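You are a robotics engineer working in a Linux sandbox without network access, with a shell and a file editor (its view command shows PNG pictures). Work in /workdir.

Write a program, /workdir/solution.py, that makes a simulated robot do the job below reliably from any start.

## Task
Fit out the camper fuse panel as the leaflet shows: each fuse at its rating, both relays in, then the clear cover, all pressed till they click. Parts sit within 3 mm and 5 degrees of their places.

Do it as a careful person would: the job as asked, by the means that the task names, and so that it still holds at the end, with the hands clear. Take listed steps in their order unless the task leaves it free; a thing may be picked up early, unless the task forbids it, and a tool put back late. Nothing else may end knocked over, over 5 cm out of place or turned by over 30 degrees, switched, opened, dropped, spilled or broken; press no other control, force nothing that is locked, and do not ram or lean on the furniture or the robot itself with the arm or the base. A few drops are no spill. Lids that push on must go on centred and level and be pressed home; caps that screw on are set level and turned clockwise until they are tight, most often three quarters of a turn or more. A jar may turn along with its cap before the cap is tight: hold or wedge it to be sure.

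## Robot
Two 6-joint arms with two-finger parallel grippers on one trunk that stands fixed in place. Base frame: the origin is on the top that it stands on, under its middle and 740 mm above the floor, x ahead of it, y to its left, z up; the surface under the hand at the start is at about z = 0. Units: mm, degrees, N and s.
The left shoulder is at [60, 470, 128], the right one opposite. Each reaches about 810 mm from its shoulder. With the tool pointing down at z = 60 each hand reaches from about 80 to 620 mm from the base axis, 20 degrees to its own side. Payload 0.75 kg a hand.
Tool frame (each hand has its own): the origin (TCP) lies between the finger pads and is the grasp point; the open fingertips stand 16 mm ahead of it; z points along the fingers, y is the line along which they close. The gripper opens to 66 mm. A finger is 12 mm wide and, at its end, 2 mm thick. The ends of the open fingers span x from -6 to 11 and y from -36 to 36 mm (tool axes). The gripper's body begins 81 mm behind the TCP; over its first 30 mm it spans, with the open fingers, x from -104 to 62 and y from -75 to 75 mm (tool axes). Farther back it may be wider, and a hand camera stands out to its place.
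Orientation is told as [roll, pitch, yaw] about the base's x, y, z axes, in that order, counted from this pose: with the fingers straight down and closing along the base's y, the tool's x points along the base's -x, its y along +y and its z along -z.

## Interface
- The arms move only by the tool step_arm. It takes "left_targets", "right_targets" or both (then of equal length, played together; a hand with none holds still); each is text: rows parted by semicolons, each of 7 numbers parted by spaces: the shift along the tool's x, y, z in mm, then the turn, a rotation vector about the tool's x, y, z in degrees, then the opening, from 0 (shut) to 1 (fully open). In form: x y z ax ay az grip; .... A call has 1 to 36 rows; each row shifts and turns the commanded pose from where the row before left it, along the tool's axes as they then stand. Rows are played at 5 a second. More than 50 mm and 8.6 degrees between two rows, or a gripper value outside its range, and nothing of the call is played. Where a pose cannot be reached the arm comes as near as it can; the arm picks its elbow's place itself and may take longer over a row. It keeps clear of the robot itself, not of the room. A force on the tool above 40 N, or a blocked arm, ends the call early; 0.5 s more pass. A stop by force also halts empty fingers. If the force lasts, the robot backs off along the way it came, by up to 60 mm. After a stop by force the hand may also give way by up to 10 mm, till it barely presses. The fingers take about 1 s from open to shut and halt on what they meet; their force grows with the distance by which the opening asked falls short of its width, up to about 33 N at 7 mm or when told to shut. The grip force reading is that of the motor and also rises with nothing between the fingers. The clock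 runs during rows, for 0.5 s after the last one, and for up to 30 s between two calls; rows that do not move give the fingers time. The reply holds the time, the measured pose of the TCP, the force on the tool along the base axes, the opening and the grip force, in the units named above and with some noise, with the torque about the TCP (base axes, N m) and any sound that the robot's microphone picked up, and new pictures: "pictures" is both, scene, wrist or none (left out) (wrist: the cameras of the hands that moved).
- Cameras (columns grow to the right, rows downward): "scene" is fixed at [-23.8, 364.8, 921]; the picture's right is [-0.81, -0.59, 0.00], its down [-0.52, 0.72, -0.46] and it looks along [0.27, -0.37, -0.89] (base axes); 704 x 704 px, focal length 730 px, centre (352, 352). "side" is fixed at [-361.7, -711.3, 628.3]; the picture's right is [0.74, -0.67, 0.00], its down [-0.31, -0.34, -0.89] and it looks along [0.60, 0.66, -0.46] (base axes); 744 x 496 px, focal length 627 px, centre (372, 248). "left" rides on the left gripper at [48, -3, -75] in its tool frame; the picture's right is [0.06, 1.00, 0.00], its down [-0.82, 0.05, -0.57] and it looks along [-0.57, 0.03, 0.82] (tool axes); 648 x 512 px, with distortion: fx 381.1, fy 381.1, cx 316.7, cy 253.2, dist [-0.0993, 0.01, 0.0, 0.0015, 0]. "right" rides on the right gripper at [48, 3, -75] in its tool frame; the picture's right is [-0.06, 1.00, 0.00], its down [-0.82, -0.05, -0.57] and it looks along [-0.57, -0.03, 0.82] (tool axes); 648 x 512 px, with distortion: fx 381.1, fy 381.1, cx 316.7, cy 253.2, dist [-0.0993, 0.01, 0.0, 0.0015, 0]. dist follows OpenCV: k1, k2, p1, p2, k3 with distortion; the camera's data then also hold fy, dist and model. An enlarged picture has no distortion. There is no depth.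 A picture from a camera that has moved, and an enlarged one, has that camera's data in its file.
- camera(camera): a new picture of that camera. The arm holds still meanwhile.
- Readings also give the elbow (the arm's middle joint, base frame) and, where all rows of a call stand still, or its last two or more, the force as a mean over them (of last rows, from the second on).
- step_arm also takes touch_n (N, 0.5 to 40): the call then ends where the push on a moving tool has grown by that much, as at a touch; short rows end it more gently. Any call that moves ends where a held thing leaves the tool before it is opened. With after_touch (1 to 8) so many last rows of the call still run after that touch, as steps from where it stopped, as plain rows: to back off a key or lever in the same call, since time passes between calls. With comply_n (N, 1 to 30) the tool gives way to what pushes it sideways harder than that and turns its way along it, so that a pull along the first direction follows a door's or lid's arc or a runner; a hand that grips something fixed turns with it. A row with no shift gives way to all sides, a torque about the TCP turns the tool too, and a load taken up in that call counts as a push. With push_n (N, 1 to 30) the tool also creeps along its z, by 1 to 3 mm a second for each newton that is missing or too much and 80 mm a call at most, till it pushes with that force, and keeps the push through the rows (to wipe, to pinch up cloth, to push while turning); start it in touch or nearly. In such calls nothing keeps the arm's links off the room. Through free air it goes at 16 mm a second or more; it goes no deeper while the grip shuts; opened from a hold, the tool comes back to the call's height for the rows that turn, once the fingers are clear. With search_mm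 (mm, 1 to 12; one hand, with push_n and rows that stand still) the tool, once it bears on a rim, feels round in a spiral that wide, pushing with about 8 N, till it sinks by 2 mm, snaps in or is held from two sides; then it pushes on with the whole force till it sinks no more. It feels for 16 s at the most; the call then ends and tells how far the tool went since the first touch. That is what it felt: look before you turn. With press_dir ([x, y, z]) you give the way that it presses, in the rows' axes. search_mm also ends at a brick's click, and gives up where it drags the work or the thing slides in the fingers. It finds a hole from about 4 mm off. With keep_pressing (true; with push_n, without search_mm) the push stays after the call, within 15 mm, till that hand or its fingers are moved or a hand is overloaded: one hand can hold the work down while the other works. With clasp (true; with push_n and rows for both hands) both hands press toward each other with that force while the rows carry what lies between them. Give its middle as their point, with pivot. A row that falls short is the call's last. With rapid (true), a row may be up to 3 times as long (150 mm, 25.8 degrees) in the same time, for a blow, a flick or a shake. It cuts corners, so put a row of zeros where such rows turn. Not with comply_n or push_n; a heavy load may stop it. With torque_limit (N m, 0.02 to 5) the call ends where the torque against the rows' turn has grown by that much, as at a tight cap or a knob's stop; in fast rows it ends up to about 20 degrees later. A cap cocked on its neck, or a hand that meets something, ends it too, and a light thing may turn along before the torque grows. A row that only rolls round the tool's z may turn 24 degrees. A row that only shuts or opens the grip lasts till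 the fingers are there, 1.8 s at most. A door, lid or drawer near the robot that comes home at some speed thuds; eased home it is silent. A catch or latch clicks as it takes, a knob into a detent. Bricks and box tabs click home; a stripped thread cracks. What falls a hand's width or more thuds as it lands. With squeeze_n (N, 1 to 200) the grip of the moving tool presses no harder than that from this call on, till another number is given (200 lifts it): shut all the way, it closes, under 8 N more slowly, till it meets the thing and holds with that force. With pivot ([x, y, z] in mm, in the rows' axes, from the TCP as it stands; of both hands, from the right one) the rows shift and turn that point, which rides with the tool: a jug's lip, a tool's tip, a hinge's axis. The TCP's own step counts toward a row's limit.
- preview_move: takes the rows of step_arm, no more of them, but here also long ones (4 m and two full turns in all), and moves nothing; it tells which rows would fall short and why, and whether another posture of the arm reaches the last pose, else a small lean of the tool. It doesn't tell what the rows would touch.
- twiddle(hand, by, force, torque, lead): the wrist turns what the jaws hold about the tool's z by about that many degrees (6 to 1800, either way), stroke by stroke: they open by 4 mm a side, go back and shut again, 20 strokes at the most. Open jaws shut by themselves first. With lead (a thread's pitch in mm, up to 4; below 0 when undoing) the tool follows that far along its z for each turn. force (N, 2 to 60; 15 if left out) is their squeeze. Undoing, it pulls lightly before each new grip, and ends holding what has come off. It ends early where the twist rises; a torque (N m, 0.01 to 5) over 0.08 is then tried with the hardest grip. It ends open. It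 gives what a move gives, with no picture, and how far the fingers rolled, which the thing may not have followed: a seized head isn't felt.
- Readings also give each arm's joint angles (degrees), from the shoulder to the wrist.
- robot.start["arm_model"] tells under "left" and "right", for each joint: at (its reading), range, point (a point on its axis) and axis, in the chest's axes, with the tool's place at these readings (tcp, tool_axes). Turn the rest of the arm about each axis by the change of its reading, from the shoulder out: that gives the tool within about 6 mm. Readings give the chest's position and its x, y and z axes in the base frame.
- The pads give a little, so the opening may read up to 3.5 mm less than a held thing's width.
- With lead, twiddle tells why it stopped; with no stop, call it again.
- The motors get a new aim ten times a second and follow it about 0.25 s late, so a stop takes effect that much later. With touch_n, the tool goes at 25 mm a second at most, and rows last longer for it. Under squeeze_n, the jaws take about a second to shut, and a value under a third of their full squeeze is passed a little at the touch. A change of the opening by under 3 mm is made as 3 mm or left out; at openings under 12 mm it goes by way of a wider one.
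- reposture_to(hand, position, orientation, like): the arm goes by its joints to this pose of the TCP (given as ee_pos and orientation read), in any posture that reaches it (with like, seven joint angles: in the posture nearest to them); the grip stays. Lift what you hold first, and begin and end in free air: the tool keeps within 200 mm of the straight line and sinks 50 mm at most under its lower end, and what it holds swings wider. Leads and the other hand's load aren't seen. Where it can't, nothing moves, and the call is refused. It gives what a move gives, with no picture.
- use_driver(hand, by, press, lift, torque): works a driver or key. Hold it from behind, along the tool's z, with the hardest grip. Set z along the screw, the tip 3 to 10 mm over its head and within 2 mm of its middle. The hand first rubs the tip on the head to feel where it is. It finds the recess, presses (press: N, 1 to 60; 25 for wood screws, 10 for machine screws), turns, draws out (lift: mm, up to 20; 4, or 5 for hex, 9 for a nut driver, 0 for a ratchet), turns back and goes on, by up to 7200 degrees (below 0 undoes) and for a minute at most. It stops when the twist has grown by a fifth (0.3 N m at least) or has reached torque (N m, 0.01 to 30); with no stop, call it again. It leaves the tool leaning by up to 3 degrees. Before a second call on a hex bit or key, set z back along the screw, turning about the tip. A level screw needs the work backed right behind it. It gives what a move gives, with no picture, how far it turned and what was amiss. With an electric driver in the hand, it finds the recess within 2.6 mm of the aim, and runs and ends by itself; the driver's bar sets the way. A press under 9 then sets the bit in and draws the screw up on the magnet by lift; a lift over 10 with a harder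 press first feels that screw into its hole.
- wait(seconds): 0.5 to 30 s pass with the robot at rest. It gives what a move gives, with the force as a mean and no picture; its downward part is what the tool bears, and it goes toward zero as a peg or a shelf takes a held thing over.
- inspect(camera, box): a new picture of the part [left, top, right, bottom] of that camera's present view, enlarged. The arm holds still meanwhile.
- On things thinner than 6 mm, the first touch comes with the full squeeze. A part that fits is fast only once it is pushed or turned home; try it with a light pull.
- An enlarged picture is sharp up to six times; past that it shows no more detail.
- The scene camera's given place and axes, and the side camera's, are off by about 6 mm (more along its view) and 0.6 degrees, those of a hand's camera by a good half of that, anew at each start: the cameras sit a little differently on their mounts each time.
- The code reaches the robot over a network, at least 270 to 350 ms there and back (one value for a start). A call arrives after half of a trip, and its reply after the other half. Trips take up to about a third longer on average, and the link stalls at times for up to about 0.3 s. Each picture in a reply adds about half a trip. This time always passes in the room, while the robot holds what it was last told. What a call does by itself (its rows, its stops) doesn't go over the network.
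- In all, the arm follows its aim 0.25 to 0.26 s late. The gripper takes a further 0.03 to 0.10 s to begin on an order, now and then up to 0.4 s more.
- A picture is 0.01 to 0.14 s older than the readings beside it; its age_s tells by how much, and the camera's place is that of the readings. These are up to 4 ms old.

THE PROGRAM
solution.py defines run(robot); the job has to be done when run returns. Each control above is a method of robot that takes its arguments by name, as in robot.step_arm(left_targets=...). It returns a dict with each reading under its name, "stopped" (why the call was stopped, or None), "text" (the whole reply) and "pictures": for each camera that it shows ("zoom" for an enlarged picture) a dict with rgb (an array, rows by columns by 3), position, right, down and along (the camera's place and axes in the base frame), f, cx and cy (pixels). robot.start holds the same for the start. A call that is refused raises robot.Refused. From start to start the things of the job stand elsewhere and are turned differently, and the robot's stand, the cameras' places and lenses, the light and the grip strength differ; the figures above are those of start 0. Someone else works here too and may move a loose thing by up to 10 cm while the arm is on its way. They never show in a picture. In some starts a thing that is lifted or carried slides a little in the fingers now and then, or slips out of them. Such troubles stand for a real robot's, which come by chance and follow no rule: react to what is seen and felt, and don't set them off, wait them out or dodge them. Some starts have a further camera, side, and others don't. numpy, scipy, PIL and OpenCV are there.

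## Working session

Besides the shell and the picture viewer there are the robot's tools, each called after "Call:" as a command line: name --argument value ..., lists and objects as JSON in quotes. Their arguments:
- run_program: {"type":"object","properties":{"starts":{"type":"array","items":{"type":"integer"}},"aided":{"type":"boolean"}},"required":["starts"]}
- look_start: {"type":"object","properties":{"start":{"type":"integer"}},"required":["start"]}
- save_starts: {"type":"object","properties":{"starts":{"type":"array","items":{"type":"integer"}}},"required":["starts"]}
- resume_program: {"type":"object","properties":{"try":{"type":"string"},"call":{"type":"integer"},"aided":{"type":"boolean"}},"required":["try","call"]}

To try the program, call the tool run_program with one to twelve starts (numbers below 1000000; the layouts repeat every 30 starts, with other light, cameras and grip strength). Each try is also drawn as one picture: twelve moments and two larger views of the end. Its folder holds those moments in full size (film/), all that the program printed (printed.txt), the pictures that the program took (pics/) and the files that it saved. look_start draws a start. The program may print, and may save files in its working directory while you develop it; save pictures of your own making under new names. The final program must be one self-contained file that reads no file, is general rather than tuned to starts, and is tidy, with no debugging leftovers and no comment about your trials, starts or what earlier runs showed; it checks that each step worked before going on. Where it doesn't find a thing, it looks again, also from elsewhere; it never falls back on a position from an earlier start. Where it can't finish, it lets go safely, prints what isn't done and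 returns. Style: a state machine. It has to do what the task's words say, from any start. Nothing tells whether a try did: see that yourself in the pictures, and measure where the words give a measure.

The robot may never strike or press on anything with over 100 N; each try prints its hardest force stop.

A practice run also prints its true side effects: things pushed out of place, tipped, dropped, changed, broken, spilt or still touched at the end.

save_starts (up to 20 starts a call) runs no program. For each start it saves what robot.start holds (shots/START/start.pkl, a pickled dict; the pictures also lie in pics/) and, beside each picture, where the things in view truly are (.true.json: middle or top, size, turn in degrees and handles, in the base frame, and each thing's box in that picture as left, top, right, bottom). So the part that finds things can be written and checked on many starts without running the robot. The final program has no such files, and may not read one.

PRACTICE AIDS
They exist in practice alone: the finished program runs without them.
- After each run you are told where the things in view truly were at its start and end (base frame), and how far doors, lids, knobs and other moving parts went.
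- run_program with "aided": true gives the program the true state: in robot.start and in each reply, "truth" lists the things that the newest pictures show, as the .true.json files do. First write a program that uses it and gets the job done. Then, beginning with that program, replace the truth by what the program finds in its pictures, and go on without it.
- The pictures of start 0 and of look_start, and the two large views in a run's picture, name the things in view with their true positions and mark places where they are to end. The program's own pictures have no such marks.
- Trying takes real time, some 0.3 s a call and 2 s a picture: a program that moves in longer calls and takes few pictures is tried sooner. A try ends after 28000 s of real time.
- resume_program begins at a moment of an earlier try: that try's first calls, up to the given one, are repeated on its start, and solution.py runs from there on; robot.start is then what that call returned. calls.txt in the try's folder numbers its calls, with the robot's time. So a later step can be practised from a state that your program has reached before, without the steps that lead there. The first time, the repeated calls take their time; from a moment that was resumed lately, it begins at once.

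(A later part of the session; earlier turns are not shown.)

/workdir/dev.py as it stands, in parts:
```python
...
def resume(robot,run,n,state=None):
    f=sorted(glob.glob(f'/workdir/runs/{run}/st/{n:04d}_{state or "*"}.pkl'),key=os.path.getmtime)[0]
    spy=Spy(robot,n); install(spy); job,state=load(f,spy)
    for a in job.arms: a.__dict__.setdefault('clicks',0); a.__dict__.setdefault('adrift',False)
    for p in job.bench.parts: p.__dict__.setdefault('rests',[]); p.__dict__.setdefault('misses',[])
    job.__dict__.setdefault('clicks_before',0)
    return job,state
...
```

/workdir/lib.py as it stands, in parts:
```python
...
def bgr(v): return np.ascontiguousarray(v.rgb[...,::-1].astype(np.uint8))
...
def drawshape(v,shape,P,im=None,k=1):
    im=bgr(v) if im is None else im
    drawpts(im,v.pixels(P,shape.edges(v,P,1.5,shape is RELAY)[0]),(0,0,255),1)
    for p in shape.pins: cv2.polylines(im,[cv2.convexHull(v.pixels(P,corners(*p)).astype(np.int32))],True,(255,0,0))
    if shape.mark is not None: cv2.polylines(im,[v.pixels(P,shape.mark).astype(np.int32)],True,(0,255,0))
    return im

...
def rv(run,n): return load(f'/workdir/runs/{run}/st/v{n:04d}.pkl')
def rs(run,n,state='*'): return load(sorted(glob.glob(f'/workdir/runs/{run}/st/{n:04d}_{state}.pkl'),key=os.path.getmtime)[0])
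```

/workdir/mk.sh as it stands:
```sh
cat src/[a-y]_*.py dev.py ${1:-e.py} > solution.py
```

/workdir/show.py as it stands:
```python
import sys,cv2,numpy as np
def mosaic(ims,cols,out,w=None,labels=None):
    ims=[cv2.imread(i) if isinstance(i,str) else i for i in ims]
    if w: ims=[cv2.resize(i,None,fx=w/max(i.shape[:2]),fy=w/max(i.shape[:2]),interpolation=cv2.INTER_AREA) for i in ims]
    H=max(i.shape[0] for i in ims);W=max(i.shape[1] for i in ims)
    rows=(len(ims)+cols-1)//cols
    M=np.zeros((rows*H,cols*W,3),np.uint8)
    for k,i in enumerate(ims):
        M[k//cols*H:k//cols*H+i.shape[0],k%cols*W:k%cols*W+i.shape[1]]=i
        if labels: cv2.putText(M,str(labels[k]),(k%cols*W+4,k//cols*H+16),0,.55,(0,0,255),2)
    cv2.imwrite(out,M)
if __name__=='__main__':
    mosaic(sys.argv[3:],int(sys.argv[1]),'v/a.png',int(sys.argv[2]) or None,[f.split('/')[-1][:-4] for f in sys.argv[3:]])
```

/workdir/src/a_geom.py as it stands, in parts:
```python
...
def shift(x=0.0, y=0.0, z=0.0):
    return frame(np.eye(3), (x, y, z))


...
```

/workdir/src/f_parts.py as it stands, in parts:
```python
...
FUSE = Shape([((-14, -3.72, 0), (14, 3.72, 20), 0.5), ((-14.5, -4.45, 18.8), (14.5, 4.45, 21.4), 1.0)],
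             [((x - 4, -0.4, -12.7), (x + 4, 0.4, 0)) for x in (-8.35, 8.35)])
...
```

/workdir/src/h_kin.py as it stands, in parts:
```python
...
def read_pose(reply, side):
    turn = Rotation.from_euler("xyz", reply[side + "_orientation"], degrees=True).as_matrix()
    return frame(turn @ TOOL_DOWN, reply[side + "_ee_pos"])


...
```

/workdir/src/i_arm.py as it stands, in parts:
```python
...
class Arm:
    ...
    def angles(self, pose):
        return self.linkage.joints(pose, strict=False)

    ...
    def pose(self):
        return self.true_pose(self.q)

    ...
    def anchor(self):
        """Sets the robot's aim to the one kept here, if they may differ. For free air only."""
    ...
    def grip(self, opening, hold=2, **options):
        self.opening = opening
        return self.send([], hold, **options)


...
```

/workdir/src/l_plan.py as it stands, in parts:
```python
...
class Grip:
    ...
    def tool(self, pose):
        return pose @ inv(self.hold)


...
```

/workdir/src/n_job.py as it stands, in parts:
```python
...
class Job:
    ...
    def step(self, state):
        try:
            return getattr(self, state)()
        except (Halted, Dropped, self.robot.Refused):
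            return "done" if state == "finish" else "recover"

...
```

```bash
cd /workdir; cat lib.py; sed -n '/^\[177\]/,/^\[218\]/p' runs/036_start2/log.txt | cut -c1-220
```

```text
import glob,pickle,json,os,sys,time
for _f in sorted(glob.glob('/workdir/src/[a-y]_*.py')): exec(compile(open(_f).read(),_f,'exec'))
from show import mosaic
np.set_printoptions(suppress=True,precision=2,linewidth=170)
def start(i): return pickle.load(open(f'/workdir/shots/{i}/start.pkl','rb'))
def truth(i):
    T={}
    for f in glob.glob(f'/workdir/shots/{i}/pics/*.true.json'):
        for t in json.load(open(f))['things']: T[(t['name'],tuple(t['centre']))]=t
    return list(T.values())
def loadpic(f):
    p={k:(np.array(v) if isinstance(v,list) else v) for k,v in json.load(open(f[:-4]+'.json')).items()}; p['rgb']=cv2.imread(f)[...,::-1].copy(); return p
def bgr(v): return np.ascontiguousarray(v.rgb[...,::-1].astype(np.uint8))
def drawpts(im,uv,c=(0,0,255),r=1):
    for p in np.reshape(uv,(-1,2)):
        if abs(p).max()<5000: cv2.circle(im,tuple(int(x) for x in np.rint(p*16)),r*16,c,-1,cv2.LINE_AA,4)
PAN={0:(350,-50),1:(400,-100),2:(350,-50),3:(350,-100),4:(350,-100),5:(350,-150),6:(350,-100),7:(400,-100),8:(400,-150),9:(400,-100),10:(350,0),11:(400,-50),12:(400,-50),13:(400,-50),14:(400,-50),15:(350,-50),16:(400,-50),17:(400,0),18:(400,-100),19:(350,-50),20:(400,0),21:(400,-50),22:(400,-50),23:(400,-150),24:(400,-100),25:(400,-50),26:(400,0),27:(400,0),28:(400,-100),29:(400,-50)}
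def views(run):
    out=[]
    for d in pickle.load(open(f'/workdir/runs/{run}/views.pkl','rb')):
        v=View.__new__(View); v.__dict__.update(d); v.rgb=v.rgb.astype(np.float32); v.grey=v.rgb.mean(2); out.append(v)
    return out
def state(run): return pickle.load(open(f'/workdir/runs/{run}/state.pkl','rb'))
R15=['015_start2','015_start9','015_start22','015_start57','015_start48']
def cviews(run):
    V=views(run); S=state(run)
    for h in('left','right','scene'):
        vs=[v for v in V if v.side==h]
        if vs and not hasattr(vs[0],'bench'):
            w=bench_colour([v for v in vs if v.tag in('high','cal','scene')])
            for v in vs: v.bench=w
    for v in V:
        if v.side!='scene':
            a=Arm.__new__(Arm); a.__dict__.update(S[0][v.side]); a.linkage=Linkage.__new__(Linkage); a.linkage.__dict__.update(S[0][v.side]['linkage']); a.bench_colour=v.bench; a.place_view(v)
    return V
PAL=dict(wood=(90,90,60),brown=(20,60,110),clear=(200,160,120),grey=(220,220,220),red=(0,0,255),orange=(0,140,255),yellow=(0,255,255),green=(0,255,0),blue=(255,0,0),purple=(255,0,200))
def classes(v):
    im=np.zeros(v.rgb.shape,np.uint8)
    for c,p in PAL.items(): im[likeness(v,c)>.5]=p
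    return im
def drawshape(v,shape,P,im=None,k=1):
    im=bgr(v) if im is None else im
    drawpts(im,v.pixels(P,shape.edges(v,P,1.5,shape is RELAY)[0]),(0,0,255),1)
    for p in shape.pins: cv2.polylines(im,[cv2.convexHull(v.pixels(P,corners(*p)).astype(np.int32))],True,(255,0,0))
    if shape.mark is not None: cv2.polylines(im,[v.pixels(P,shape.mark).astype(np.int32)],True,(0,255,0))
    return im

class FakeRobot:
    def __init__(s,i): s.start=start(i)
def truebench(i):
    r=FakeRobot(i); A=[Arm(r,h) for h in('left','right')]; B=Bench(A); T=truth(i); B.panel=flat(*PAN[i],0)
    g=lambda n:[t for t in T if n in t['name']]
    t=g('leaflet')[0]; B.leaflet=flat(*t['centre'][:2],t['yaw']+90)@shift(-96.5)
    B.holders=[(sh,flat(*t['centre'][:2],t['yaw']+90)) for n,sh in(('fuse holder',FUSE_HOLDER),('relay holder',RELAY_HOLDER)) for t in g(n)]
    rel=g('cube')
    for p in B.parts+[B.spare]:
        p.rough=False
        if p.shape is FUSE: t=g(p.colour)[0]; p.pose=flat(*t['centre'][:2],t['yaw']+90,20)
        elif p.shape is COVER: t=g('cover')[0]; p.pose=flat(*t['centre'][:2],t['yaw']+90)
        else:
            t=rel.pop(0); p.pose=shift(*t['centre'])@flat(0,0,t['yaw']+90)@(frame((-90,0,0)) if t['tilt'] else np.eye(4))@shift(z=-7)
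    B.wood=np.ones((len(MAP_X),len(MAP_Y)))
    return A,B

# ---- dev pickles offline
_src=open('/workdir/dev.py').read(); exec(compile(_src,'dev.py','exec'))
def rv(run,n): return load(f'/workdir/runs/{run}/st/v{n:04d}.pkl')
def rs(run,n,state='*'): return load(sorted(glob.glob(f'/workdir/runs/{run}/st/{n:04d}_{state}.pkl'),key=os.path.getmtime)[0])
[177] t=349 insert 60 A fuse left
     panel here v178 (2, array([-0.15, -0.54,  0.04,  0.12, -0.04,  0.47]))
     touch 8 [ 0.5  -0.67 -1.25] F [ 11.3 -17.4   4. ] rot [-0.5  -0.25 -0.  ]
   !! 187 step ['the left tool went : [-0.1, -1.0, -2.9]']
   !! 188 step ['stopped in row 2 (left hand): the force on the tool changed by as much as was asked; the commanded p']
     find_held v189 q=0.91 w=28.2 [ 2.73  1.3   0.23 -0.07  1.24 -0.17]
     SEEK [ 0.55 -0.44  0.03  1.1  -0.78  3.16] tip [ 1.28 -0.7  -9.52]
       f2 [  1.69  -4.89 -10.14] [-8.5 16.4 13.3] lead [-0.15  2.17 -3.93 -0.28  1.03  0.43] rot [-2.81 -2.1  -0.39]
[193] t=386 press 60 A fuse left
   EXC Halted ['press:2061', 'go:1781', 'travel:1662'] [344.91 -32.55  75.01] 0.0
[194] t=388 recover 60 A fuse left
[195] t=390 survey 60 A fuse left
[214] t=424 read 60 A fuse right
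     leaflet [  3.   586.37 -24.95] holders [array([159. , 205. , 162.5]), array([   0.,  220., -125.])] [('blue', array([355., -35.]), 3), ('orange', array([205., 145.]), 0), ('grey', array([ 95., -78.]), 3), ('grey', a
[214] t=424 locate 60 A fuse right
     find_part v216 q=0.79 [347.62 -41.11  39.7 ] up [ 0. -0.  1.] moved [-7.38 -6.11  9.7 ]
[216] t=432 press 60 A fuse right
     touch 13 [0.14 0.56 4.14] F [ 5.  11.6  8.3] rot [ 1.44 -0.87 -0.11]
       F14 [ 0.01 -0.67  3.86] [ 6.3 10.1  9.6] lead [ 0.05  0.45  0.76 -0.08  0.49  0.15] rot [ 1.34 -0.86 -0.11]
       F20 [-1.01 -0.55  3.48] [ 2.7  5.3 17.3] lead [0.12 1.77 1.06 0.05 0.01 0.07] rot [ 1.34 -0.77 -0.11]
       F23 [-1.5  -0.39  2.49] [ 4.5  7.6 22.5] lead [-0.02  2.41  1.25 -0.18 -0.16  0.08] rot [ 1.24 -0.76 -0.01]
   !! 235 step ['heard: snap']
       F25 [-0.56 -0.13 -0.83] [-0.7  0.8 19.2] lead [-0.06  2.66  1.1  -0.12 -0.13  0.04] rot [ 1.23 -0.87 -0.03]
       F22 [-0.36 -0.23 -1.03] [ 0.1  0.3 21.8] lead [-0.01  2.97  1.21 -0.17  0.08  0.12] rot [ 1.24 -0.87 -0.03]
     PRESS height -0.03273001504847173 clicks 1
       f0 [-0.27 -0.39 -0.81] [ -5.2 -10.7   1. ] lead [-0.03  0.76  0.25 -0.14  0.    0.07] rot [ 1.04 -0.86 -0.02]
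[238] t=467 next_part 60 A fuse right
[238] t=467 locate 40 A fuse right
     find_part v240 q=0.90 [198.84 144.74  30.7 ] up [-0. -0.  1.] moved [-6.16 -0.26  0.7 ]
[240] t=470 plan 40 A fuse right
     plan right 20 > 20 open 43 cost 0.8 final cpu 0.1
[240] t=470 pick 40 A fuse right
     find_again v242 q=0.98 fill=0.77 [ 0.    0.    0.2  -0.2  -0.56  1.05]
     settle [-1.78 -2.25 -2.12] F [ 3.7 18.5 -2.3]
     grip 28.2 23.7
     find_held v249 q=0.82 w=28.2 [-4.    1.25  0.59  0.29  2.26 -2.67]
[250] t=489 carry 40 A fuse right
     find_held v251 q=0.84 w=28.2 [-1.47  0.55  0.73 -0.28  0.03 -0.38]
     find_held v253 q=0.68 w=28.2 [ 0.45  1.1   0.51 -0.24 -0.14  0.24]
[253] t=496 insert 40 A fuse right
     panel here v254 (3, array([-0.04, -0.11, -0.05, -0.08,  0.25, -0.18]))
     touch 6 [-0.58 -1.25 -0.03] F [1.5 2.5 4. ] rot [ 0.64 -0.61 -0.17]
   !! 261 step ['the right tool went : [0.7, 3.8, -6.3]', 'stopped in row 3 (right hand): it sank and bears again, or is held from two sides; ']
     find_held v262 q=0.72 w=28.2 [-9.4  -0.3  -0.02  0.05 -1.58  0.38]
     SEEK [-8.42 -1.83  1.36  0.47  1.78  4.26] tip [ 0.91 -0.09 -8.3 ]
       f2 [ 0.82  3.56 -8.8 ] [-0.6  0.8 -2.5] lead [-0.08 -0.39 -0.43 -0.22  0.28  0.3 ] rot [ 0.96 -1.51  1.56]
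[265] t=525 press 40 A fuse right
     touch 8 [1.31 1.83 0.81] F [ 7.4 10.  13.2] rot [ 1.03 -0.74  0.04]
       F14 [0.99 0.54 0.87] [-1.1 -1.8  8.3] lead [ 0.07  1.25  0.36 -0.34  0.61  0.23] rot [ 0.94 -0.54 -0.02]
       F20 [0.46 0.98 0.57] [ 2.9  2.8 17.9] lead [ 0.15  2.29  0.9  -0.2   0.47  0.08] rot [ 1.04 -0.45 -0.1 ]
       F23 [ 0.62  0.83 -1.58] [ 5.6  7.6 22.6] lead [ 0.09  2.87  0.61 -0.43  1.14  0.18] rot [ 1.23 -0.55 -0.15]
       F25 [ 0.85  1.86 -1.99] [-0.4 -0.8 22.1] lead [ 0.21  3.2   0.69 -0.12  0.25  0.1 ] rot [ 1.33 -0.56 -0.16]
   !! 280 step ['heard: snap']
       F26 [ 1.26  0.43 -3.31] [-1.2 -0.4 22. ] lead [ 0.05  3.32  0.99 -0.48  1.01  0.15] rot [ 0.94 -0.45 -0.12]
       F22 [ 1.37  0.53 -3.42] [-0.1 -2.7 21.5] lead [0.29 3.33 0.99 0.03 0.46 0.17] rot [ 0.94 -0.45 -0.12]
     PRESS height 0.6630471629241441 clicks 1
       f0 [ 1.5   0.61 -3.24] [-2.6 -3.3  6.6] lead [ 0.14  1.44 -0.11 -0.07  0.49  0.03] rot [ 0.93 -0.55 -0.14]
[283] t=551 next_part 40 A fuse right
[283] t=551 locate first relay right
     find_part v285 q=0.77 [ 98.76 -78.47  14.  ] up [-1. -0.  0.] moved [ 3.76 -0.97 -4.  ]
[285] t=555 plan first relay right
     plan right 45 > -45 open 42 cost 2.8 final cpu 0.0
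[285] t=555 pick first relay right
     find_again v287 q=0.14 fill=0.28 None
[287] t=560 locate first relay right
     find_part v289 q=0.00 [ 81.83 -71.12  35.32] up [0. 1. 0.] moved [-16.93   7.35  21.32]
[289] t=565 survey first relay right
[309] t=605 read first relay left
     leaflet [  3.   586.37 -24.95] holders [array([159. , 205. , 162.5]), array([   0.,  220., -125.])] [('grey', array([95., 10.]), 3), ('grey', array([ 168., -280.]), 3), ('clear', array([ 352., -300.]), 0)]
[309] t=605 locate first relay left
     find_part v311 q=0.89 [97.88  8.96 14.  ] up [ 0. -1. -0.] moved [ 2.88 -1.04 -4.  ]
[311] t=613 plan first relay left
     plan left 45 > -45 open 42 cost 4.4 ('station', array([140.,   0.,  11.]), array([0., 0., 1.])) cpu 2.8
[311] t=613 pick first relay left
     find_again v314 q=0.67 fill=0.82 [-0.    0.16  0.    0.45 -0.5   0.33]
     settle [ 0.78 -1.63  2.67] F [  5.6 -12.3  -2.8]
     grip 26.9 23.7
     find_held v321 q=0.75 w=26.9 [-0.97  0.12  0.42 -0.26 -0.98  1.68]
[322] t=642 carry first relay left
     find_held v323 q=0.87 w=26.9 [-0.28  0.02 -0.27 -0.03 -0.26  0.38]
     find_held v326 q=0.93 w=26.9 [ 2.17 -0.07  0.2  -0.    0.53  0.33]
[326] t=658 set_down first relay left
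     touch 9 [-1.45 -0.58  1.26] F [ 4.  -3.9 14.7] rot [-0.48  0.05  0.63]
       f7 [-1.2  -0.89  1.35] [ 3.9 -7.9  4.4] lead [-0.09 -1.5   0.58 -0.27 -0.24 -0.08] rot [-0.42 -0.05  0.76]
       f2 [-1.2  -0.8   1.35] [ 2.7 -4.5  0.2] lead [-0.06 -1.63  0.2   0.06  0.09  0.09] rot [-0.42 -0.05  0.86]
[339] t=676 locate first relay left
     find_part v341 q=0.86 [139.13  -0.49  23.5 ] up [-0. -0.  1.] moved [-0.87 -0.49  0.  ]
[341] t=680 plan first relay left
     plan right 0 > 0 open 42 cost 0.4 final cpu 0.1
[341] t=680 pick first relay left
     find_again v344 q=0.61 fill=0.57 [-0.    0.    0.03 -0.65  0.35  0.2 ]
     settle [ 0.48  0.59 -1.66] F [ 2.5 13.2 -2.1]
     grip 26.9 23.3
     find_held v351 q=0.78 w=26.9 [-1.15  0.38 -0.02 -0.34 -0.1  -0.75]
[352] t=707 carry first relay right
     find_held v353 q=0.71 w=26.9 [-0.21 -0.32  0.14  0.16 -0.27 -0.33]
     find_held v356 q=0.69 w=26.9 [ 0.18  0.07  0.11 -0.01  0.5   1.08]
[356] t=717 insert first relay right
     panel here v357 None
     touch 7 [ 0.92 -0.04  0.92] F [1.1 2.  2.7] rot [ 1.03 -0.32 -0.23]
   !! 365 step ['the right tool went : [-0.6, 0.6, -4.4]']
   !! 366 step ['stopped in row 5 (right hand): the force on the tool changed by as much as was asked; the commanded ']
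     find_held v367 q=0.84 w=26.9 [-2.64  0.48 -0.13 -0.06 -0.53  0.4 ]
     SEEK [-0.77 -1.38 -0.12  0.02  0.59  3.87] tip [ 0.29  0.44 -7.13]
       f2 [ 1.36  2.5  -7.82] [-11.9 -12.2   9.9] lead [-0.12  1.39 -3.13  0.24  1.09 -0.06] rot [ 2.15 -2.19  0.3 ]
[371] t=753 press first relay right
     touch 8 [0.1  0.09 0.44] F [ 8.8  9.4 -0.1] rot [ 1.   -0.8  -0.12]
       F14 [-0.45 -0.42  0.15] [2.6 3.6 2.7] lead [ 0.14 -0.58  0.31  0.15  0.13 -0.1 ] rot [ 0.9  -0.7  -0.12]
       F20 [-1.14 -1.32 -0.71] [ 0.8  1.6 18.5] lead [ 0.18  1.    0.94  0.03 -0.06  0.01] rot [ 0.81 -0.49 -0.11]
   !! 384 step ['heard: snap']
       F23 [-2.05 -1.57 -2.08] [ 0.7  1.2 20.9] lead [ 0.17  1.57  0.71  0.01 -0.18 -0.13] rot [ 0.91 -0.4  -0.23]
       F22 [-2.05 -1.57 -2.38] [-3.9 -5.4 19. ] lead [ 0.03  1.81  0.61 -0.09 -0.78  0.09] rot [ 0.91 -0.4  -0.13]
     PRESS height 1.1556193215728143 clicks 1
       f0 [-1.99 -1.63 -2.28] [-6.2 -8.3  2. ] lead [ 0.   -0.05 -0.04  0.16 -0.3  -0.2 ] rot [ 0.71 -0.3  -0.21]
[387] t=775 next_part first relay right
[387] t=775 locate second relay right
     find_part v389 q=0.75 [ 169.28 -281.68   14.  ] up [-0. -1.  0.] moved [ 1.78 -1.68 -4.  ]
[389] t=779 plan second relay right
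     plan right 0 > 0 open 42 cost 4.2 ('station', array([ 213.75, -389.17,   14.  ]), array([ 0., -1.,  0.])) cpu 1.5
[389] t=779 pick second relay right
     find_again v391 q=0.72 fill=0.71 [-0.   -2.1   0.    0.8   0.53  0.26]
     settle [ 1.19  0.07 -0.42] F [-2.9 -5.9  2. ]
     grip 26.9 24.4
     find_held v398 q=0.82 w=26.9 [-0.97  0.9   0.24 -0.45 -0.19  0.21]
[399] t=801 carry second relay right
     find_held v400 q=0.65 w=26.9 [ 3.   -0.13  0.08  0.04  1.46 -0.8 ]
     find_held v403 q=0.76 w=26.9 [ 0.38 -0.38 -0.88  0.06  0.53 -0.17]
[403] t=812 set_down second relay right
     touch 8 [ 0.34  0.12 -0.84] F [ 1.1 -1.  11.9] rot [ 0.95 -2.48 -0.31]
       f7 [ 0.45  0.05 -0.85] [-0.9 -3.1  7. ] lead [ 0.04 -0.18  0.09  0.19 -0.04 -0.12] rot [ 0.86 -2.53 -0.2 ]
       f2 [ 0.45  0.05 -0.75] [ 1.   0.7 -0.3] lead [-0.03 -0.33 -0.05  0.04 -0.16 -0.03] rot [ 0.86 -2.53 -0.2 ]
[415] t=829 locate second relay right
     find_part v417 q=0.81 [ 219.26 -401.46   14.  ] up [ 0. -1. -0.] moved [-0.74 -1.46  0.  ]
[417] t=831 plan second relay right
     plan right -35 > 55 open 42 cost 2.7 final cpu 0.0
[417] t=831 pick second relay right
     find_again v420 q=0.39 fill=0.64 [-0.    0.11 -0.   -0.61  0.88  0.39]
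     settle [ 2.41 -0.22  1.1 ] F [ 6.5 -0.9 -3.7]
     grip 26.9 24.5
     find_held v427 q=0.88 w=26.9 [ 0.35  0.06 -1.2   0.25 -0.16 -0.68]
[428] t=857 carry second relay right
     find_held v429 q=0.72 w=26.9 [-1.86  0.24  0.58 -0.14 -0.62 -0.62]
     find_held v432 q=0.93 w=26.9 [-15.07  -0.09  -1.09   0.24  -0.27  -2.73]
[432] t=871 put_aside second relay right
     find_held v435 q=0.72 w=26.9 [ 0.22  0.24 -0.32  0.07 -2.19 -0.06]
[435] t=885 set_down second relay right
     touch 7 [-0.32  0.12  0.59] F [-0.9  1.9  8.5] rot [2.01 0.26 1.02]
       f7 [-0.15  0.12  0.61] [ 0.4  4.  10.3] lead [ 0.27 -0.08  0.3   0.2  -0.01  0.17] rot [2.01 0.15 1.11]
       f2 [0.13 0.12 0.63] [-0.1 -3.1  0.3] lead [ 0.32 -0.43 -0.17  0.05 -0.06  0.19] rot [2.02 0.05 1.21]
[446] t=901 locate second relay right
     find_part v448 q=0.73 [ 253.83 -242.06   14.  ] up [-0. -1.  0.] moved [-6.17 -2.06  0.  ]
[448] t=905 plan second relay right
     plan right 55 > -35 open 42 cost 2.7 final cpu 0.0
[448] t=905 pick second relay right
     find_again v451 q=0.65 fill=0.79 [-0.    1.85 -0.    0.28  1.44 -0.8 ]
     settle [-0.55 -0.11 -1.16] F [ 1.  -1.9 -6.9]
     grip 27.2 24.1
     find_held v458 q=0.83 w=27.2 [ 4.98 -1.88 -0.18  0.19  1.85  0.78]
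[459] t=933 carry second relay right
     find_held v460 q=0.76 w=27.2 [-5.53  1.06 -0.23 -0.51 -2.37 -1.38]
     find_held v463 q=0.92 w=27.2 [ 1.26 -1.46 -0.29  0.66  0.37  1.1 ]
[463] t=946 insert second relay right
     panel here v464 None
     touch 8 [ 0.11 -1.05  1.47] F [2.  0.4 3.2] rot [-0.48 -1.25 -0.67]
   !! 473 step ['the right tool went : [-0.3, 0.4, -4.3]']
   !! 474 step ['stopped in row 3 (right hand): the force on the tool changed by as much as was asked; the commanded ']
     find_held v475 q=1.00 w=27.2 [-2.24  2.08  2.47 -0.21 -0.76  0.92]
     SEEK [-0.16 -0.7  -0.67  0.78  1.64  4.35] tip [ 0.93  1.6  -6.65]
       f2 [ 2.65  4.86 -7.65] [-13.8 -21.6   7.4] lead [ 0.52  0.87 -3.76 -5.    1.19  6.69] rot [ 4.01 -4.37 -2.43]
[479] t=983 press second relay right
     touch 7 [ 0.52 -1.01  0.49] F [ 1.9  1.  15.7] rot [ 0.08 -0.39 -0.08]
       F14 [-0.24 -1.92  0.1 ] [4.7 1.9 5.4] lead [ 0.01 -0.52  0.52  0.18  0.31  0.02] rot [-0.02 -0.29 -0.07]
       F20 [-2.25 -3.59 -1.74] [ 2.8  3.3 18.3] lead [-0.12  0.91  0.57  0.05  0.05  0.02] rot [-0.12  0.01 -0.18]
       F23 [-0.01 -2.76 -2.38] [-3.1 -4.  20.5] lead [-0.07  1.42  0.64  0.09 -0.74  0.12] rot [ 0.17 -0.3  -0.3 ]
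   !! 492 step ['heard: snap']
       F25 [-0.35 -2.5  -3.74] [-1.  -3.9 25. ] lead [ 0.26  1.68  0.76  0.51 -0.47  0.06] rot [ 0.28 -0.11 -0.41]
       F22 [-0.78 -2.58 -3.92] [-3.8 -6.  21. ] lead [ 0.2   1.47  0.54  0.24 -0.36  0.08] rot [ 0.28 -0.01 -0.41]
     PRESS height 0.2189309044860437 clicks 1
       f0 [-2.1  -2.56 -3.93] [-5.9 -7.  -0.6] lead [-0.08 -0.26 -0.49  0.28  0.06 -0.14] rot [ 0.07 -0.   -0.3 ]
[495] t=1009 next_part second relay right
[495] t=1009 locate cover right
     find_cover v497 q=0.93 [   0.     -0.    100.7   357.23 -304.85    0.  ] moved [-0.   -0.   -1.3  -5.73 -3.62  0.  ]
[497] t=1012 plan cover right
     plan right 0 > 0 open 60 cost 0.0 final cpu 0.1
[497] t=1012 pick cover right
     find_cover v499 q=0.99 [   0.     -0.    100.61  355.49 -304.85    0.  ] moved [ 0.   -0.   -0.09  0.33  1.71 -0.  ]
     find_again v499 q=0.99 fill=0.22 [ 0.   -0.   -0.09  0.33  1.71 -0.  ]
     settle [ 0.82  0.16 -0.82] F [ 6.7  5.6 -1.9]
     grip 46.4 23.7
     find_held v506 q=0.85 w=46.4 [ 0.11 -0.82 -0.04  0.23  0.05 -1.78]
[507] t=1033 carry cover right
     find_held v508 q=0.70 w=46.4 [ 0.02 -0.65 -0.03  0.35  0.01 -0.12]
     find_held v511 q=0.85 w=46.4 [-0.09  1.09 -0.16 -0.43 -0.04  0.05]
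[511] t=1045 insert cover right
     panel here v512 None
     touch 5 [-0.37 -1.42 -0.6 ] F [ 6.9 10.7 -0.6] rot [ 0.23 -0.23 -0.08]
   !! 518 step ['the right tool went : [0.3, 3.4, -4.5]', 'heard: snap', 'stopped in row 3 (right hand): it sank and bears again, or is held from two sides; ']
     find_held v519 q=0.59 w=46.4 [-3.52  0.66 -0.26 -0.08 -1.76 -0.51]
     SEEK [-0.68 -0.1  -0.27  0.71  2.76 -1.48] tip [ 0.75  2.76 -1.48]
       f2 [ 0.84  4.58 -8.88] [-1.9 -3.6 -2.9] lead [-0.    0.05  0.02  0.04  0.11 -0.1 ] rot [ 2.83 -0.8  -0.  ]
[522] t=1068 press cover right
     touch 8 [ 0.11  0.08 -0.46] F [2.3 2.9 4.1] rot [ 0.72 -0.54  0.09]
       F22 [ 0.    0.05 -0.87] [ 3.2  2.1 15.2] lead [-0.18  2.25  1.17  0.21  0.22 -0.14] rot [ 0.62 -0.54  0.09]
     PRESS height 0.12923966046850666 clicks 1
       f0 [-0.15 -0.46 -0.76] [-4.1 -4.7  2.2] lead [-0.28  0.9   0.32  0.01 -0.13 -0.02] rot [ 0.53 -0.44  0.1 ]
[535] t=1086 next_part cover right
[535] t=1086 finish  right
```

```bash
cd /workdir; cat > t44.py <<'EOF'
from lib import *
r='036_start13'; ims=[]; L=[]
for n,st,m in((244,'carry',245),(246,'carry',245),(249,'insert',249),(260,'put_aside',261),(275,'put_aside',277)):
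    v=rv(r,n); job,_=rs(r,m,st)
    ims.append(bgr(v)); L.append(str(n))
    ims.append(drawshape(v,FUSE,v.tool@job.grip.hold)); L.append(str(n))
ims.append(bgr(rv(r,250))); L.append('250');ims.append(bgr(rv(r,262))); L.append('262')
mosaic(ims,4,'v/a.png',400,L)
EOF
python t44.py
```

```text
(no output)
```

View /workdir/v/a.png

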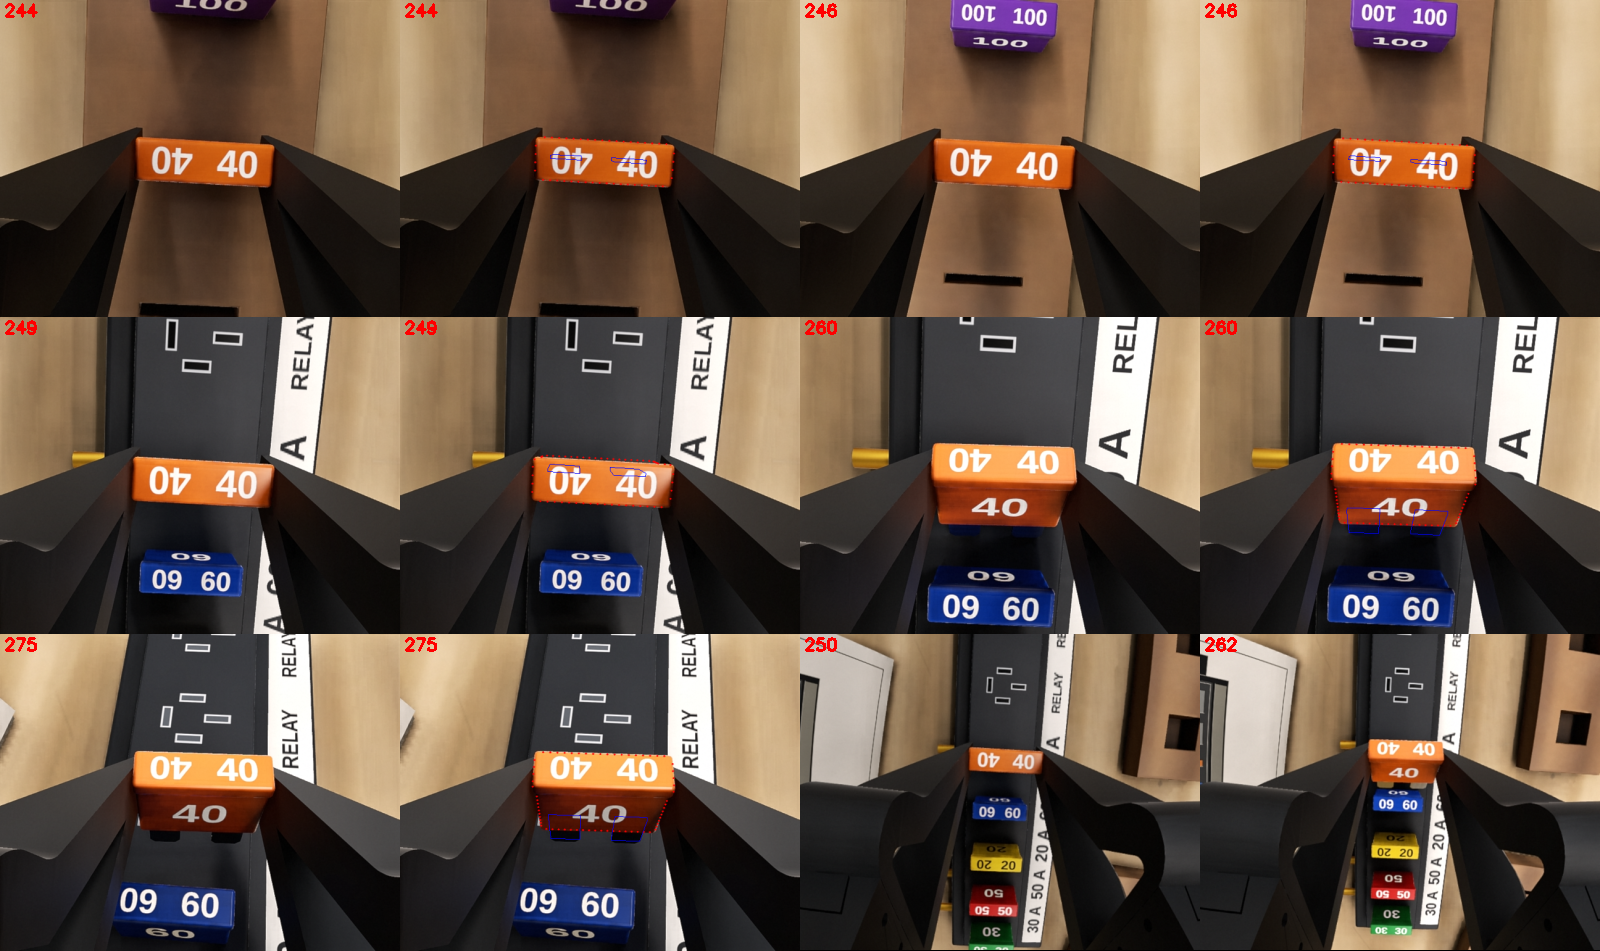

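```bash
cd /workdir; sed -n '186,197p' runs/036_start2/calls.txt | cut -c1-400; cat > t45.py <<'EOF'
from lib import *
r='036_start2'
for n in (177,193,194,195):
    job,st=rs(r,n); a=job.arm
    print(n,st,a.side,'pose',a.pose[:3,3],'read',read_pose(a.reply,a.side)[:3,3],'cmd',a.command[:3,3],'lead',a.angles(a.command)-a.q,'q',a.q,a.adrift,'F',a.force); print('   lag',a.lag)
    print(a.reply['text'][:100])
EOF
python t45.py
```

```text
186 359.7 s step_arm
187 377.9 s step_arm
188 379.1 s step_arm
189 379.4 s inspect
190 381.0 s step_arm
191 382.6 s step_arm
192 384.8 s step_arm
193 385.9 s reposture_to
194 387.9 s step_arm
195 389.7 s step_arm
196 395.6 s step_arm
197 395.9 s camera
177 insert left pose [346.27 -34.31  81.29] read [349.3 -27.8  85.9] cmd [346.81 -27.22  75.87] lead [ 0.17  0.65  0.65  0.04 -0.38  0.05] q [ 57.22  43.47  50.82   7.72  78.19 147.8 ] False F [0.9 0.  2.6]
   lag {1: array([ 0.22,  0.79,  0.45, -0.13,  0.56,  0.76]), -1: array([-0.13, -0.63, -0.95, -0.3 , -0.2 ,  0.23])}
t: 348.7
left_ee_pos: [349.3, -27.8, 85.9]
left_orientation: [2.6, 10.4, 91.9]
left_force: [0.9, 0.0
193 press left pose [348.73 -34.54  88.46] read [352.1 -27.8  92.4] cmd [355.16 -29.53 100.64] lead [-0.22 -0.02 -1.44  0.15  0.82 -0.18] q [ 57.39  38.25  59.66   6.87  68.55 147.34] False F [-8.9 13.3 -3.1]
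   lag {1: array([ 0.22,  0.49,  0.41, -0.13,  0.04,  0.44]), -1: array([-0.13, -0.91, -0.25, -0.3 , -0.24,  0.12])}
t: 385.9
left_ee_pos: [352.1, -27.8, 92.4]
left_orientation: [-1.5, 15.0, 91.5]
left_force: [-8.9, 1
194 recover left pose [344.91 -32.55  75.01] read [348.5 -26.5  80. ] cmd [351.36 -28.55 107.43] lead [-0.15 -2.6  -0.17  0.14 -0.27 -0.11] q [ 55.29  38.07  63.14  14.48  65.77 142.97] False F [  7.4 -10.7  -0.3]
   lag {1: array([0.22, 0.49, 0.06, 0.03, 0.04, 0.44]), -1: array([-0.14, -1.61, -0.25, -0.3 , -0.26, -0.02])}
t: 387.9
left_ee_pos: [348.5, -26.5, 80.0]
left_orientation: [4.1, 18.5, 92.8]
left_force: [7.4, -10
195 survey left pose [345.34 -29.56 103.67] read [348.4 -23.3 108.7] cmd [350.37 -25.36 142.33] lead [-0.13 -2.76 -1.03  0.23  0.34 -0.07] q [ 55.27  37.69  57.96  13.34  72.8  145.11] False F [-0.3  1.  -6.1]
   lag {1: array([0.22, 0.49, 0.06, 0.03, 0.22, 0.14]), -1: array([-0.14, -2.3 , -0.72,  0.02, -0.26, -0.02])}
t: 389.7
left_ee_pos: [348.4, -23.3, 108.7]
left_orientation: [4.7, 16.8, 93.2]
left_force: [-0.3, 1
```

```bash
cd /workdir; cat > e.py <<'EOF'
def run(robot):
    job,state=resume(robot,'036_start2',177,'insert'); arm=job.arm
    def show(t): print(t,'read',read_pose(arm.reply,arm.side)[:3,3],'cmd',arm.command[:3,3],'lead',arm.angles(arm.command)-arm.q,'F',arm.force,arm.reply['stopped'])
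    send=Arm.send; anchor=Arm.anchor
    def mysend(s,*a,**k):
        r=send(s,*a,**k); show('send'+str(k)); return r
    def myanchor(s):
        anchor(s); show('anchor'); print(s.reply['text'])
    Arm.send=mysend; Arm.anchor=myanchor
    state=job.step(state)
    arm.send([],3); arm.send([],3)
    c=arm.command
    for i in range(2):
        arm.send([shift(z=z)@c for z in (10,20,30,40)],3)
        arm.send([shift(z=z)@c for z in (30,20,10)],3)
        arm.adrift=True; arm.anchor(); arm.send([],3)
EOF
sh mk.sh
```

```text
(no output)
```

Call:
resume_program --try "036_start2" --call 177 --aided true

```text
start 2: the program ran to its end; ended at 386 s after 23 calls; force stops 0; side effects: none; picture: runs/037_start2/film.png
truly, at the start (base frame, mm): blue blade fuse middle [242.0, 257.0, 24.0], turned -109.0 degrees; yellow blade fuse middle [229.0, 219.0, 24.0], turned -109.0 degrees; orange blade fuse middle [203.0, 143.0, 24.0], turned -109.0 degrees; green blade fuse middle [189.0, 106.0, 24.0], turned -109.0 degrees; red blade fuse middle [176.0, 68.0, 24.0], turned -109.0 degrees; cube relay middle [98.0, -79.0, 14.0], turned 173.0 degrees; cube relay middle [178.0, -279.0, 14.0], turned 57.0 degrees; clear fuse cover middle [364.0, -304.0, 20.0], turned 11.0 degrees; relay holder middle [225.0, -125.0, 10.0], turned -90.0 degrees; purple blade fuse middle [216.0, 181.0, 24.0], turned -109.0 degrees; fuse holder middle [209.0, 162.0, 10.0], turned -109.0 degrees; leaflet middle [589.0, -21.0, 133.0], turned -87.0 degrees; padlock middle [640.0, 470.0, 8.0], turned -50.0 degrees
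truly, at the end (base frame, mm): blue blade fuse middle [350.0, -41.0, 41.0], turned -90.0 degrees; yellow blade fuse middle [350.0, -9.0, 34.0], turned 90.0 degrees; orange blade fuse middle [201.0, 144.0, 24.0], turned -110.0 degrees; green blade fuse middle [350.0, 53.0, 34.0], turned -90.0 degrees; red blade fuse middle [350.0, 22.0, 34.0], turned -90.0 degrees; cube relay middle [98.0, -79.0, 14.0], turned 173.0 degrees; cube relay middle [178.0, -279.0, 14.0], turned 57.0 degrees; clear fuse cover middle [364.0, -304.0, 20.0], turned 11.0 degrees; relay holder middle [225.0, -125.0, 10.0], turned -90.0 degrees; leaflet middle [589.0, -21.0, 133.0], turned -87.0 degrees; fuse holder middle [208.0, 163.0, 10.0], turned -110.0 degrees; purple blade fuse middle [214.0, 182.0, 24.0], turned -110.0 degrees; safety goggles middle [620.0, -550.0, 37.0], turned -76.0 degrees
```

```bash
cd /workdir; cut -c1-230 runs/037_start2/log.txt
```

```text
[177] t=0 insert 60 A fuse left
     panel here v178 (2, array([-0.16, -0.57,  0.05, -0.1 , -0.15,  0.38]))
send{} read [349.7 -29.3  89.5] cmd [347.09 -30.    84.55] lead [ 0.26  0.26  0.44 -0.01 -0.32  0.16] F [-11.4  16.6  -4.3] None
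send{} read [348.8 -27.5  73.8] cmd [346.2  -28.76  81.23] lead [ 0.32 -0.91  0.3  -0.1  -0.06 -0.01] F [  8.3 -13.4   2.4] None
send{} read [348.7 -28.   73.1] cmd [346.17 -29.11  78.73] lead [ 0.32 -0.83  0.48 -0.15 -0.25 -0.03] F [  6.7 -12.    2.1] None
send{} read [348.5 -27.6  69.9] cmd [346.23 -29.07  76.23] lead [ 0.31 -0.87  0.45 -0.12 -0.32 -0.11] F [  7.1 -10.6   1.7] None
send{} read [348.4 -28.4  68.6] cmd [346.42 -29.33  74.73] lead [ 0.28 -0.88  0.49 -0.17 -0.28 -0.1 ] F [  8.8 -11.9   2.4] None
send{} read [348.5 -28.7  68.6] cmd [346.71 -29.01  73.23] lead [ 0.24 -0.77  0.54 -0.22 -0.25 -0.07] F [  7.2 -11.1   1.7] None
send{} read [348.1 -28.3  65.8] cmd [346.93 -28.44  71.74] lead [ 0.17 -0.79  0.33 -0.19 -0.03 -0.11] F [  7.9 -12.8   1.4] None
     touch 7 [-0.73 -0.4   0.48] F [  7.9 -12.8   1.4] rot [-0.19 -0.03 -0.02]
   !! 186 step ['the left tool went : [1.2, -1.0, -5.7]', 'stopped in row 3 (left hand): it sank and bears again, or is held from two sides; ']
send{'push_n': 10, 'search_mm': 3, 'press_dir': [-0.18270219237929672, -0.04046481488764965, 0.9823352318103564]} read [350.1 -29.7  58.7] cmd [350.1 -29.7  58.7] lead [0. 0. 0. 0. 0. 0.] F [-1.4  2.2 -2.2] stopped in row 3 (left 
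     find_held v187 q=0.88 w=28.2 [ 5.74  1.11  0.15 -0.17  1.33  0.14]
     SEEK [ 3.37 -0.03 -0.01  1.12 -1.1   6.55] tip [ 1.19 -0.38 -6.12]
send{} read [350.1 -29.8  58.7] cmd [349.93 -27.88  53.26] lead [-0.01  0.37  0.29 -0.25 -0.01  0.23] F [ 0.1 -0.6  2.7] None
       f2 [ 1.57 -3.1  -6.19] [ 0.1 -0.6  2.7] lead [-0.01  0.37  0.29 -0.25 -0.01  0.23] rot [-2.38 -1.1  -0.22]
send{} read [350.4 -29.4  58.4] cmd [349.93 -27.88  53.26] lead [-0.01  0.37  0.24 -0.11  0.01  0.19] F [ 1.2 -1.5  1.1] None
send{} read [348.8 -21.1  84.1] cmd [352.   -22.05 103.03] lead [-0.13 -1.61 -0.55 -0.26  0.18  0.52] F [ 0.6 -1.4 -5.2] None
anchor read [348.8 -21.1  84.1] cmd [352.   -22.05 103.03] lead [-0.13 -1.61 -0.55 -0.26  0.18  0.52] F [ 0.6 -1.4 -5.2] None
t: 369.6
left_ee_pos: [348.8, -21.1, 84.1]
left_orientation: [2.0, 11.6, 91.6]
left_force: [0.6, -1.4, -5.2]
left_moment: [-0.3, -0.13, 0.03]
left_grip_width: 38.1
left_grasp_force: 0.1
left_joint angles: [56.8, 40.7, 0.0, 56.4, 8.1, 74.2, 146.6]
left_elbow: [191.9, 268.9, 317.1]
right_ee_pos: [301.8, -481.9, 280.8]
right_orientation: [-1.5, -3.0, -1.5]
right_force: [-0.1, -0.7, 0.6]
right_moment: [-0.02, 0.0, 0.0]
right_grip_width: 65.9
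right_grasp_force: 0.1
right_joint angles: [-1.6, -23.2, 0.0, 103.1, -1.5, 97.2, -0.3]
right_elbow: [-4.0, -468.1, 427.1]
left joints allow a turn about the tool's z of: [320.0, -20.0]
chest position: [0.1, -0.1, 127.9]
chest axes: [[1.0, 0.0, 0.0], [0.0, 1.0, 0.0], [0.0, 0.0, 1.0]]
send{} read [349.1 -21.1  85.1] cmd [352.   -22.05 103.03] lead [-0.08 -1.54 -0.48 -0.32  0.13  0.57] F [ 1.2 -2.4 -4.6] None
send{} read [349.3 -21.2  85.8] cmd [352.   -22.05 103.03] lead [-0.1  -1.52 -0.38 -0.23  0.07  0.51] F [ 1.5 -2.9 -4. ] None
send{} read [349.6 -21.5 126.3] cmd [352.   -22.05 143.03] lead [-0.07 -1.29 -0.7  -0.3   0.12  0.44] F [-1.5  2.2 -5. ] None
send{} read [351.  -22.7 104.1] cmd [352.   -22.05 113.03] lead [-0.07 -1.15  0.46 -0.13 -0.37  0.07] F [ 10.1 -14.3   3. ] None
anchor read [350.4 -21.9 101.1] cmd [352.   -22.05 113.03] lead [-0.14 -1.16 -0.06  0.05 -0.08 -0.07] F [-2.4  3.8 -1.1] None
t: 377.6
left_ee_pos: [350.4, -21.9, 101.1]
left_orientation: [1.5, 12.0, 92.0]
left_force: [-2.4, 3.8, -1.1]
left_moment: [-0.3, -0.12, 0.04]
left_grip_width: 38.1
left_grasp_force: 0.0
left_joint angles: [56.8, 40.1, 0.0, 54.3, 7.8, 76.2, 147.3]
left_elbow: [191.1, 270.0, 319.3]
right_ee_pos: [301.8, -481.9, 280.8]
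right_orientation: [-1.5, -3.0, -1.5]
right_force: [0.0, 0.1, 0.3]
right_moment: [0.05, -0.03, 0.01]
right_grip_width: 65.9
right_grasp_force: 0.1
right_joint angles: [-1.6, -23.2, 0.0, 103.1, -1.5, 97.2, -0.3]
right_elbow: [-4.0, -468.1, 427.1]
chest position: [0.1, -0.1, 127.9]
chest axes: [[1.0, 0.0, 0.0], [0.0, 1.0, 0.0], [0.0, 0.0, 1.0]]
send{} read [350.4 -21.8 101.1] cmd [352.   -22.05 113.03] lead [-0.1  -1.18 -0.01 -0.05 -0.16 -0.02] F [-2.7  3.5 -0.7] None
send{} read [351.1 -22.1 131.9] cmd [352.   -22.05 143.03] lead [-0.05 -1.22  0.21 -0.09 -0.38  0.21] F [-9.7 13.6 -5.4] None
send{} read [352.3 -22.9 105.3] cmd [352.   -22.05 113.03] lead [-0.04 -1.24  0.86  0.08 -0.55 -0.18] F [ 3.4 -5.   4.3] None
anchor read [351.2 -21.5 102.4] cmd [352.   -22.05 113.03] lead [-0.06 -1.24  0.35  0.1  -0.5  -0.06] F [ 3.7 -6.6  3.8] None
t: 384.2
left_ee_pos: [351.2, -21.5, 102.4]
left_orientation: [1.5, 11.9, 92.0]
left_force: [3.7, -6.6, 3.8]
left_moment: [0.27, 0.14, 0.02]
left_grip_width: 38.1
left_grasp_force: 0.0
left_joint angles: [56.8, 40.1, 0.0, 53.9, 7.7, 76.6, 147.4]
left_elbow: [191.1, 270.0, 319.3]
right_ee_pos: [301.8, -481.9, 280.8]
right_orientation: [-1.5, -3.0, -1.5]
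right_force: [-0.2, 0.1, 0.1]
right_moment: [0.0, 0.02, -0.02]
right_grip_width: 65.9
right_grasp_force: 0.1
right_joint angles: [-1.6, -23.2, 0.0, 103.1, -1.5, 97.2, -0.3]
right_elbow: [-4.0, -468.1, 427.1]
chest position: [0.1, -0.1, 127.9]
chest axes: [[1.0, 0.0, 0.0], [0.0, 1.0, 0.0], [0.0, 0.0, 1.0]]
send{} read [351.1 -21.3 102.1] cmd [352.   -22.05 113.03] lead [-0.06 -1.18  0.19  0.1  -0.4  -0.04] F [ 2.4 -5.1  1.2] None
```

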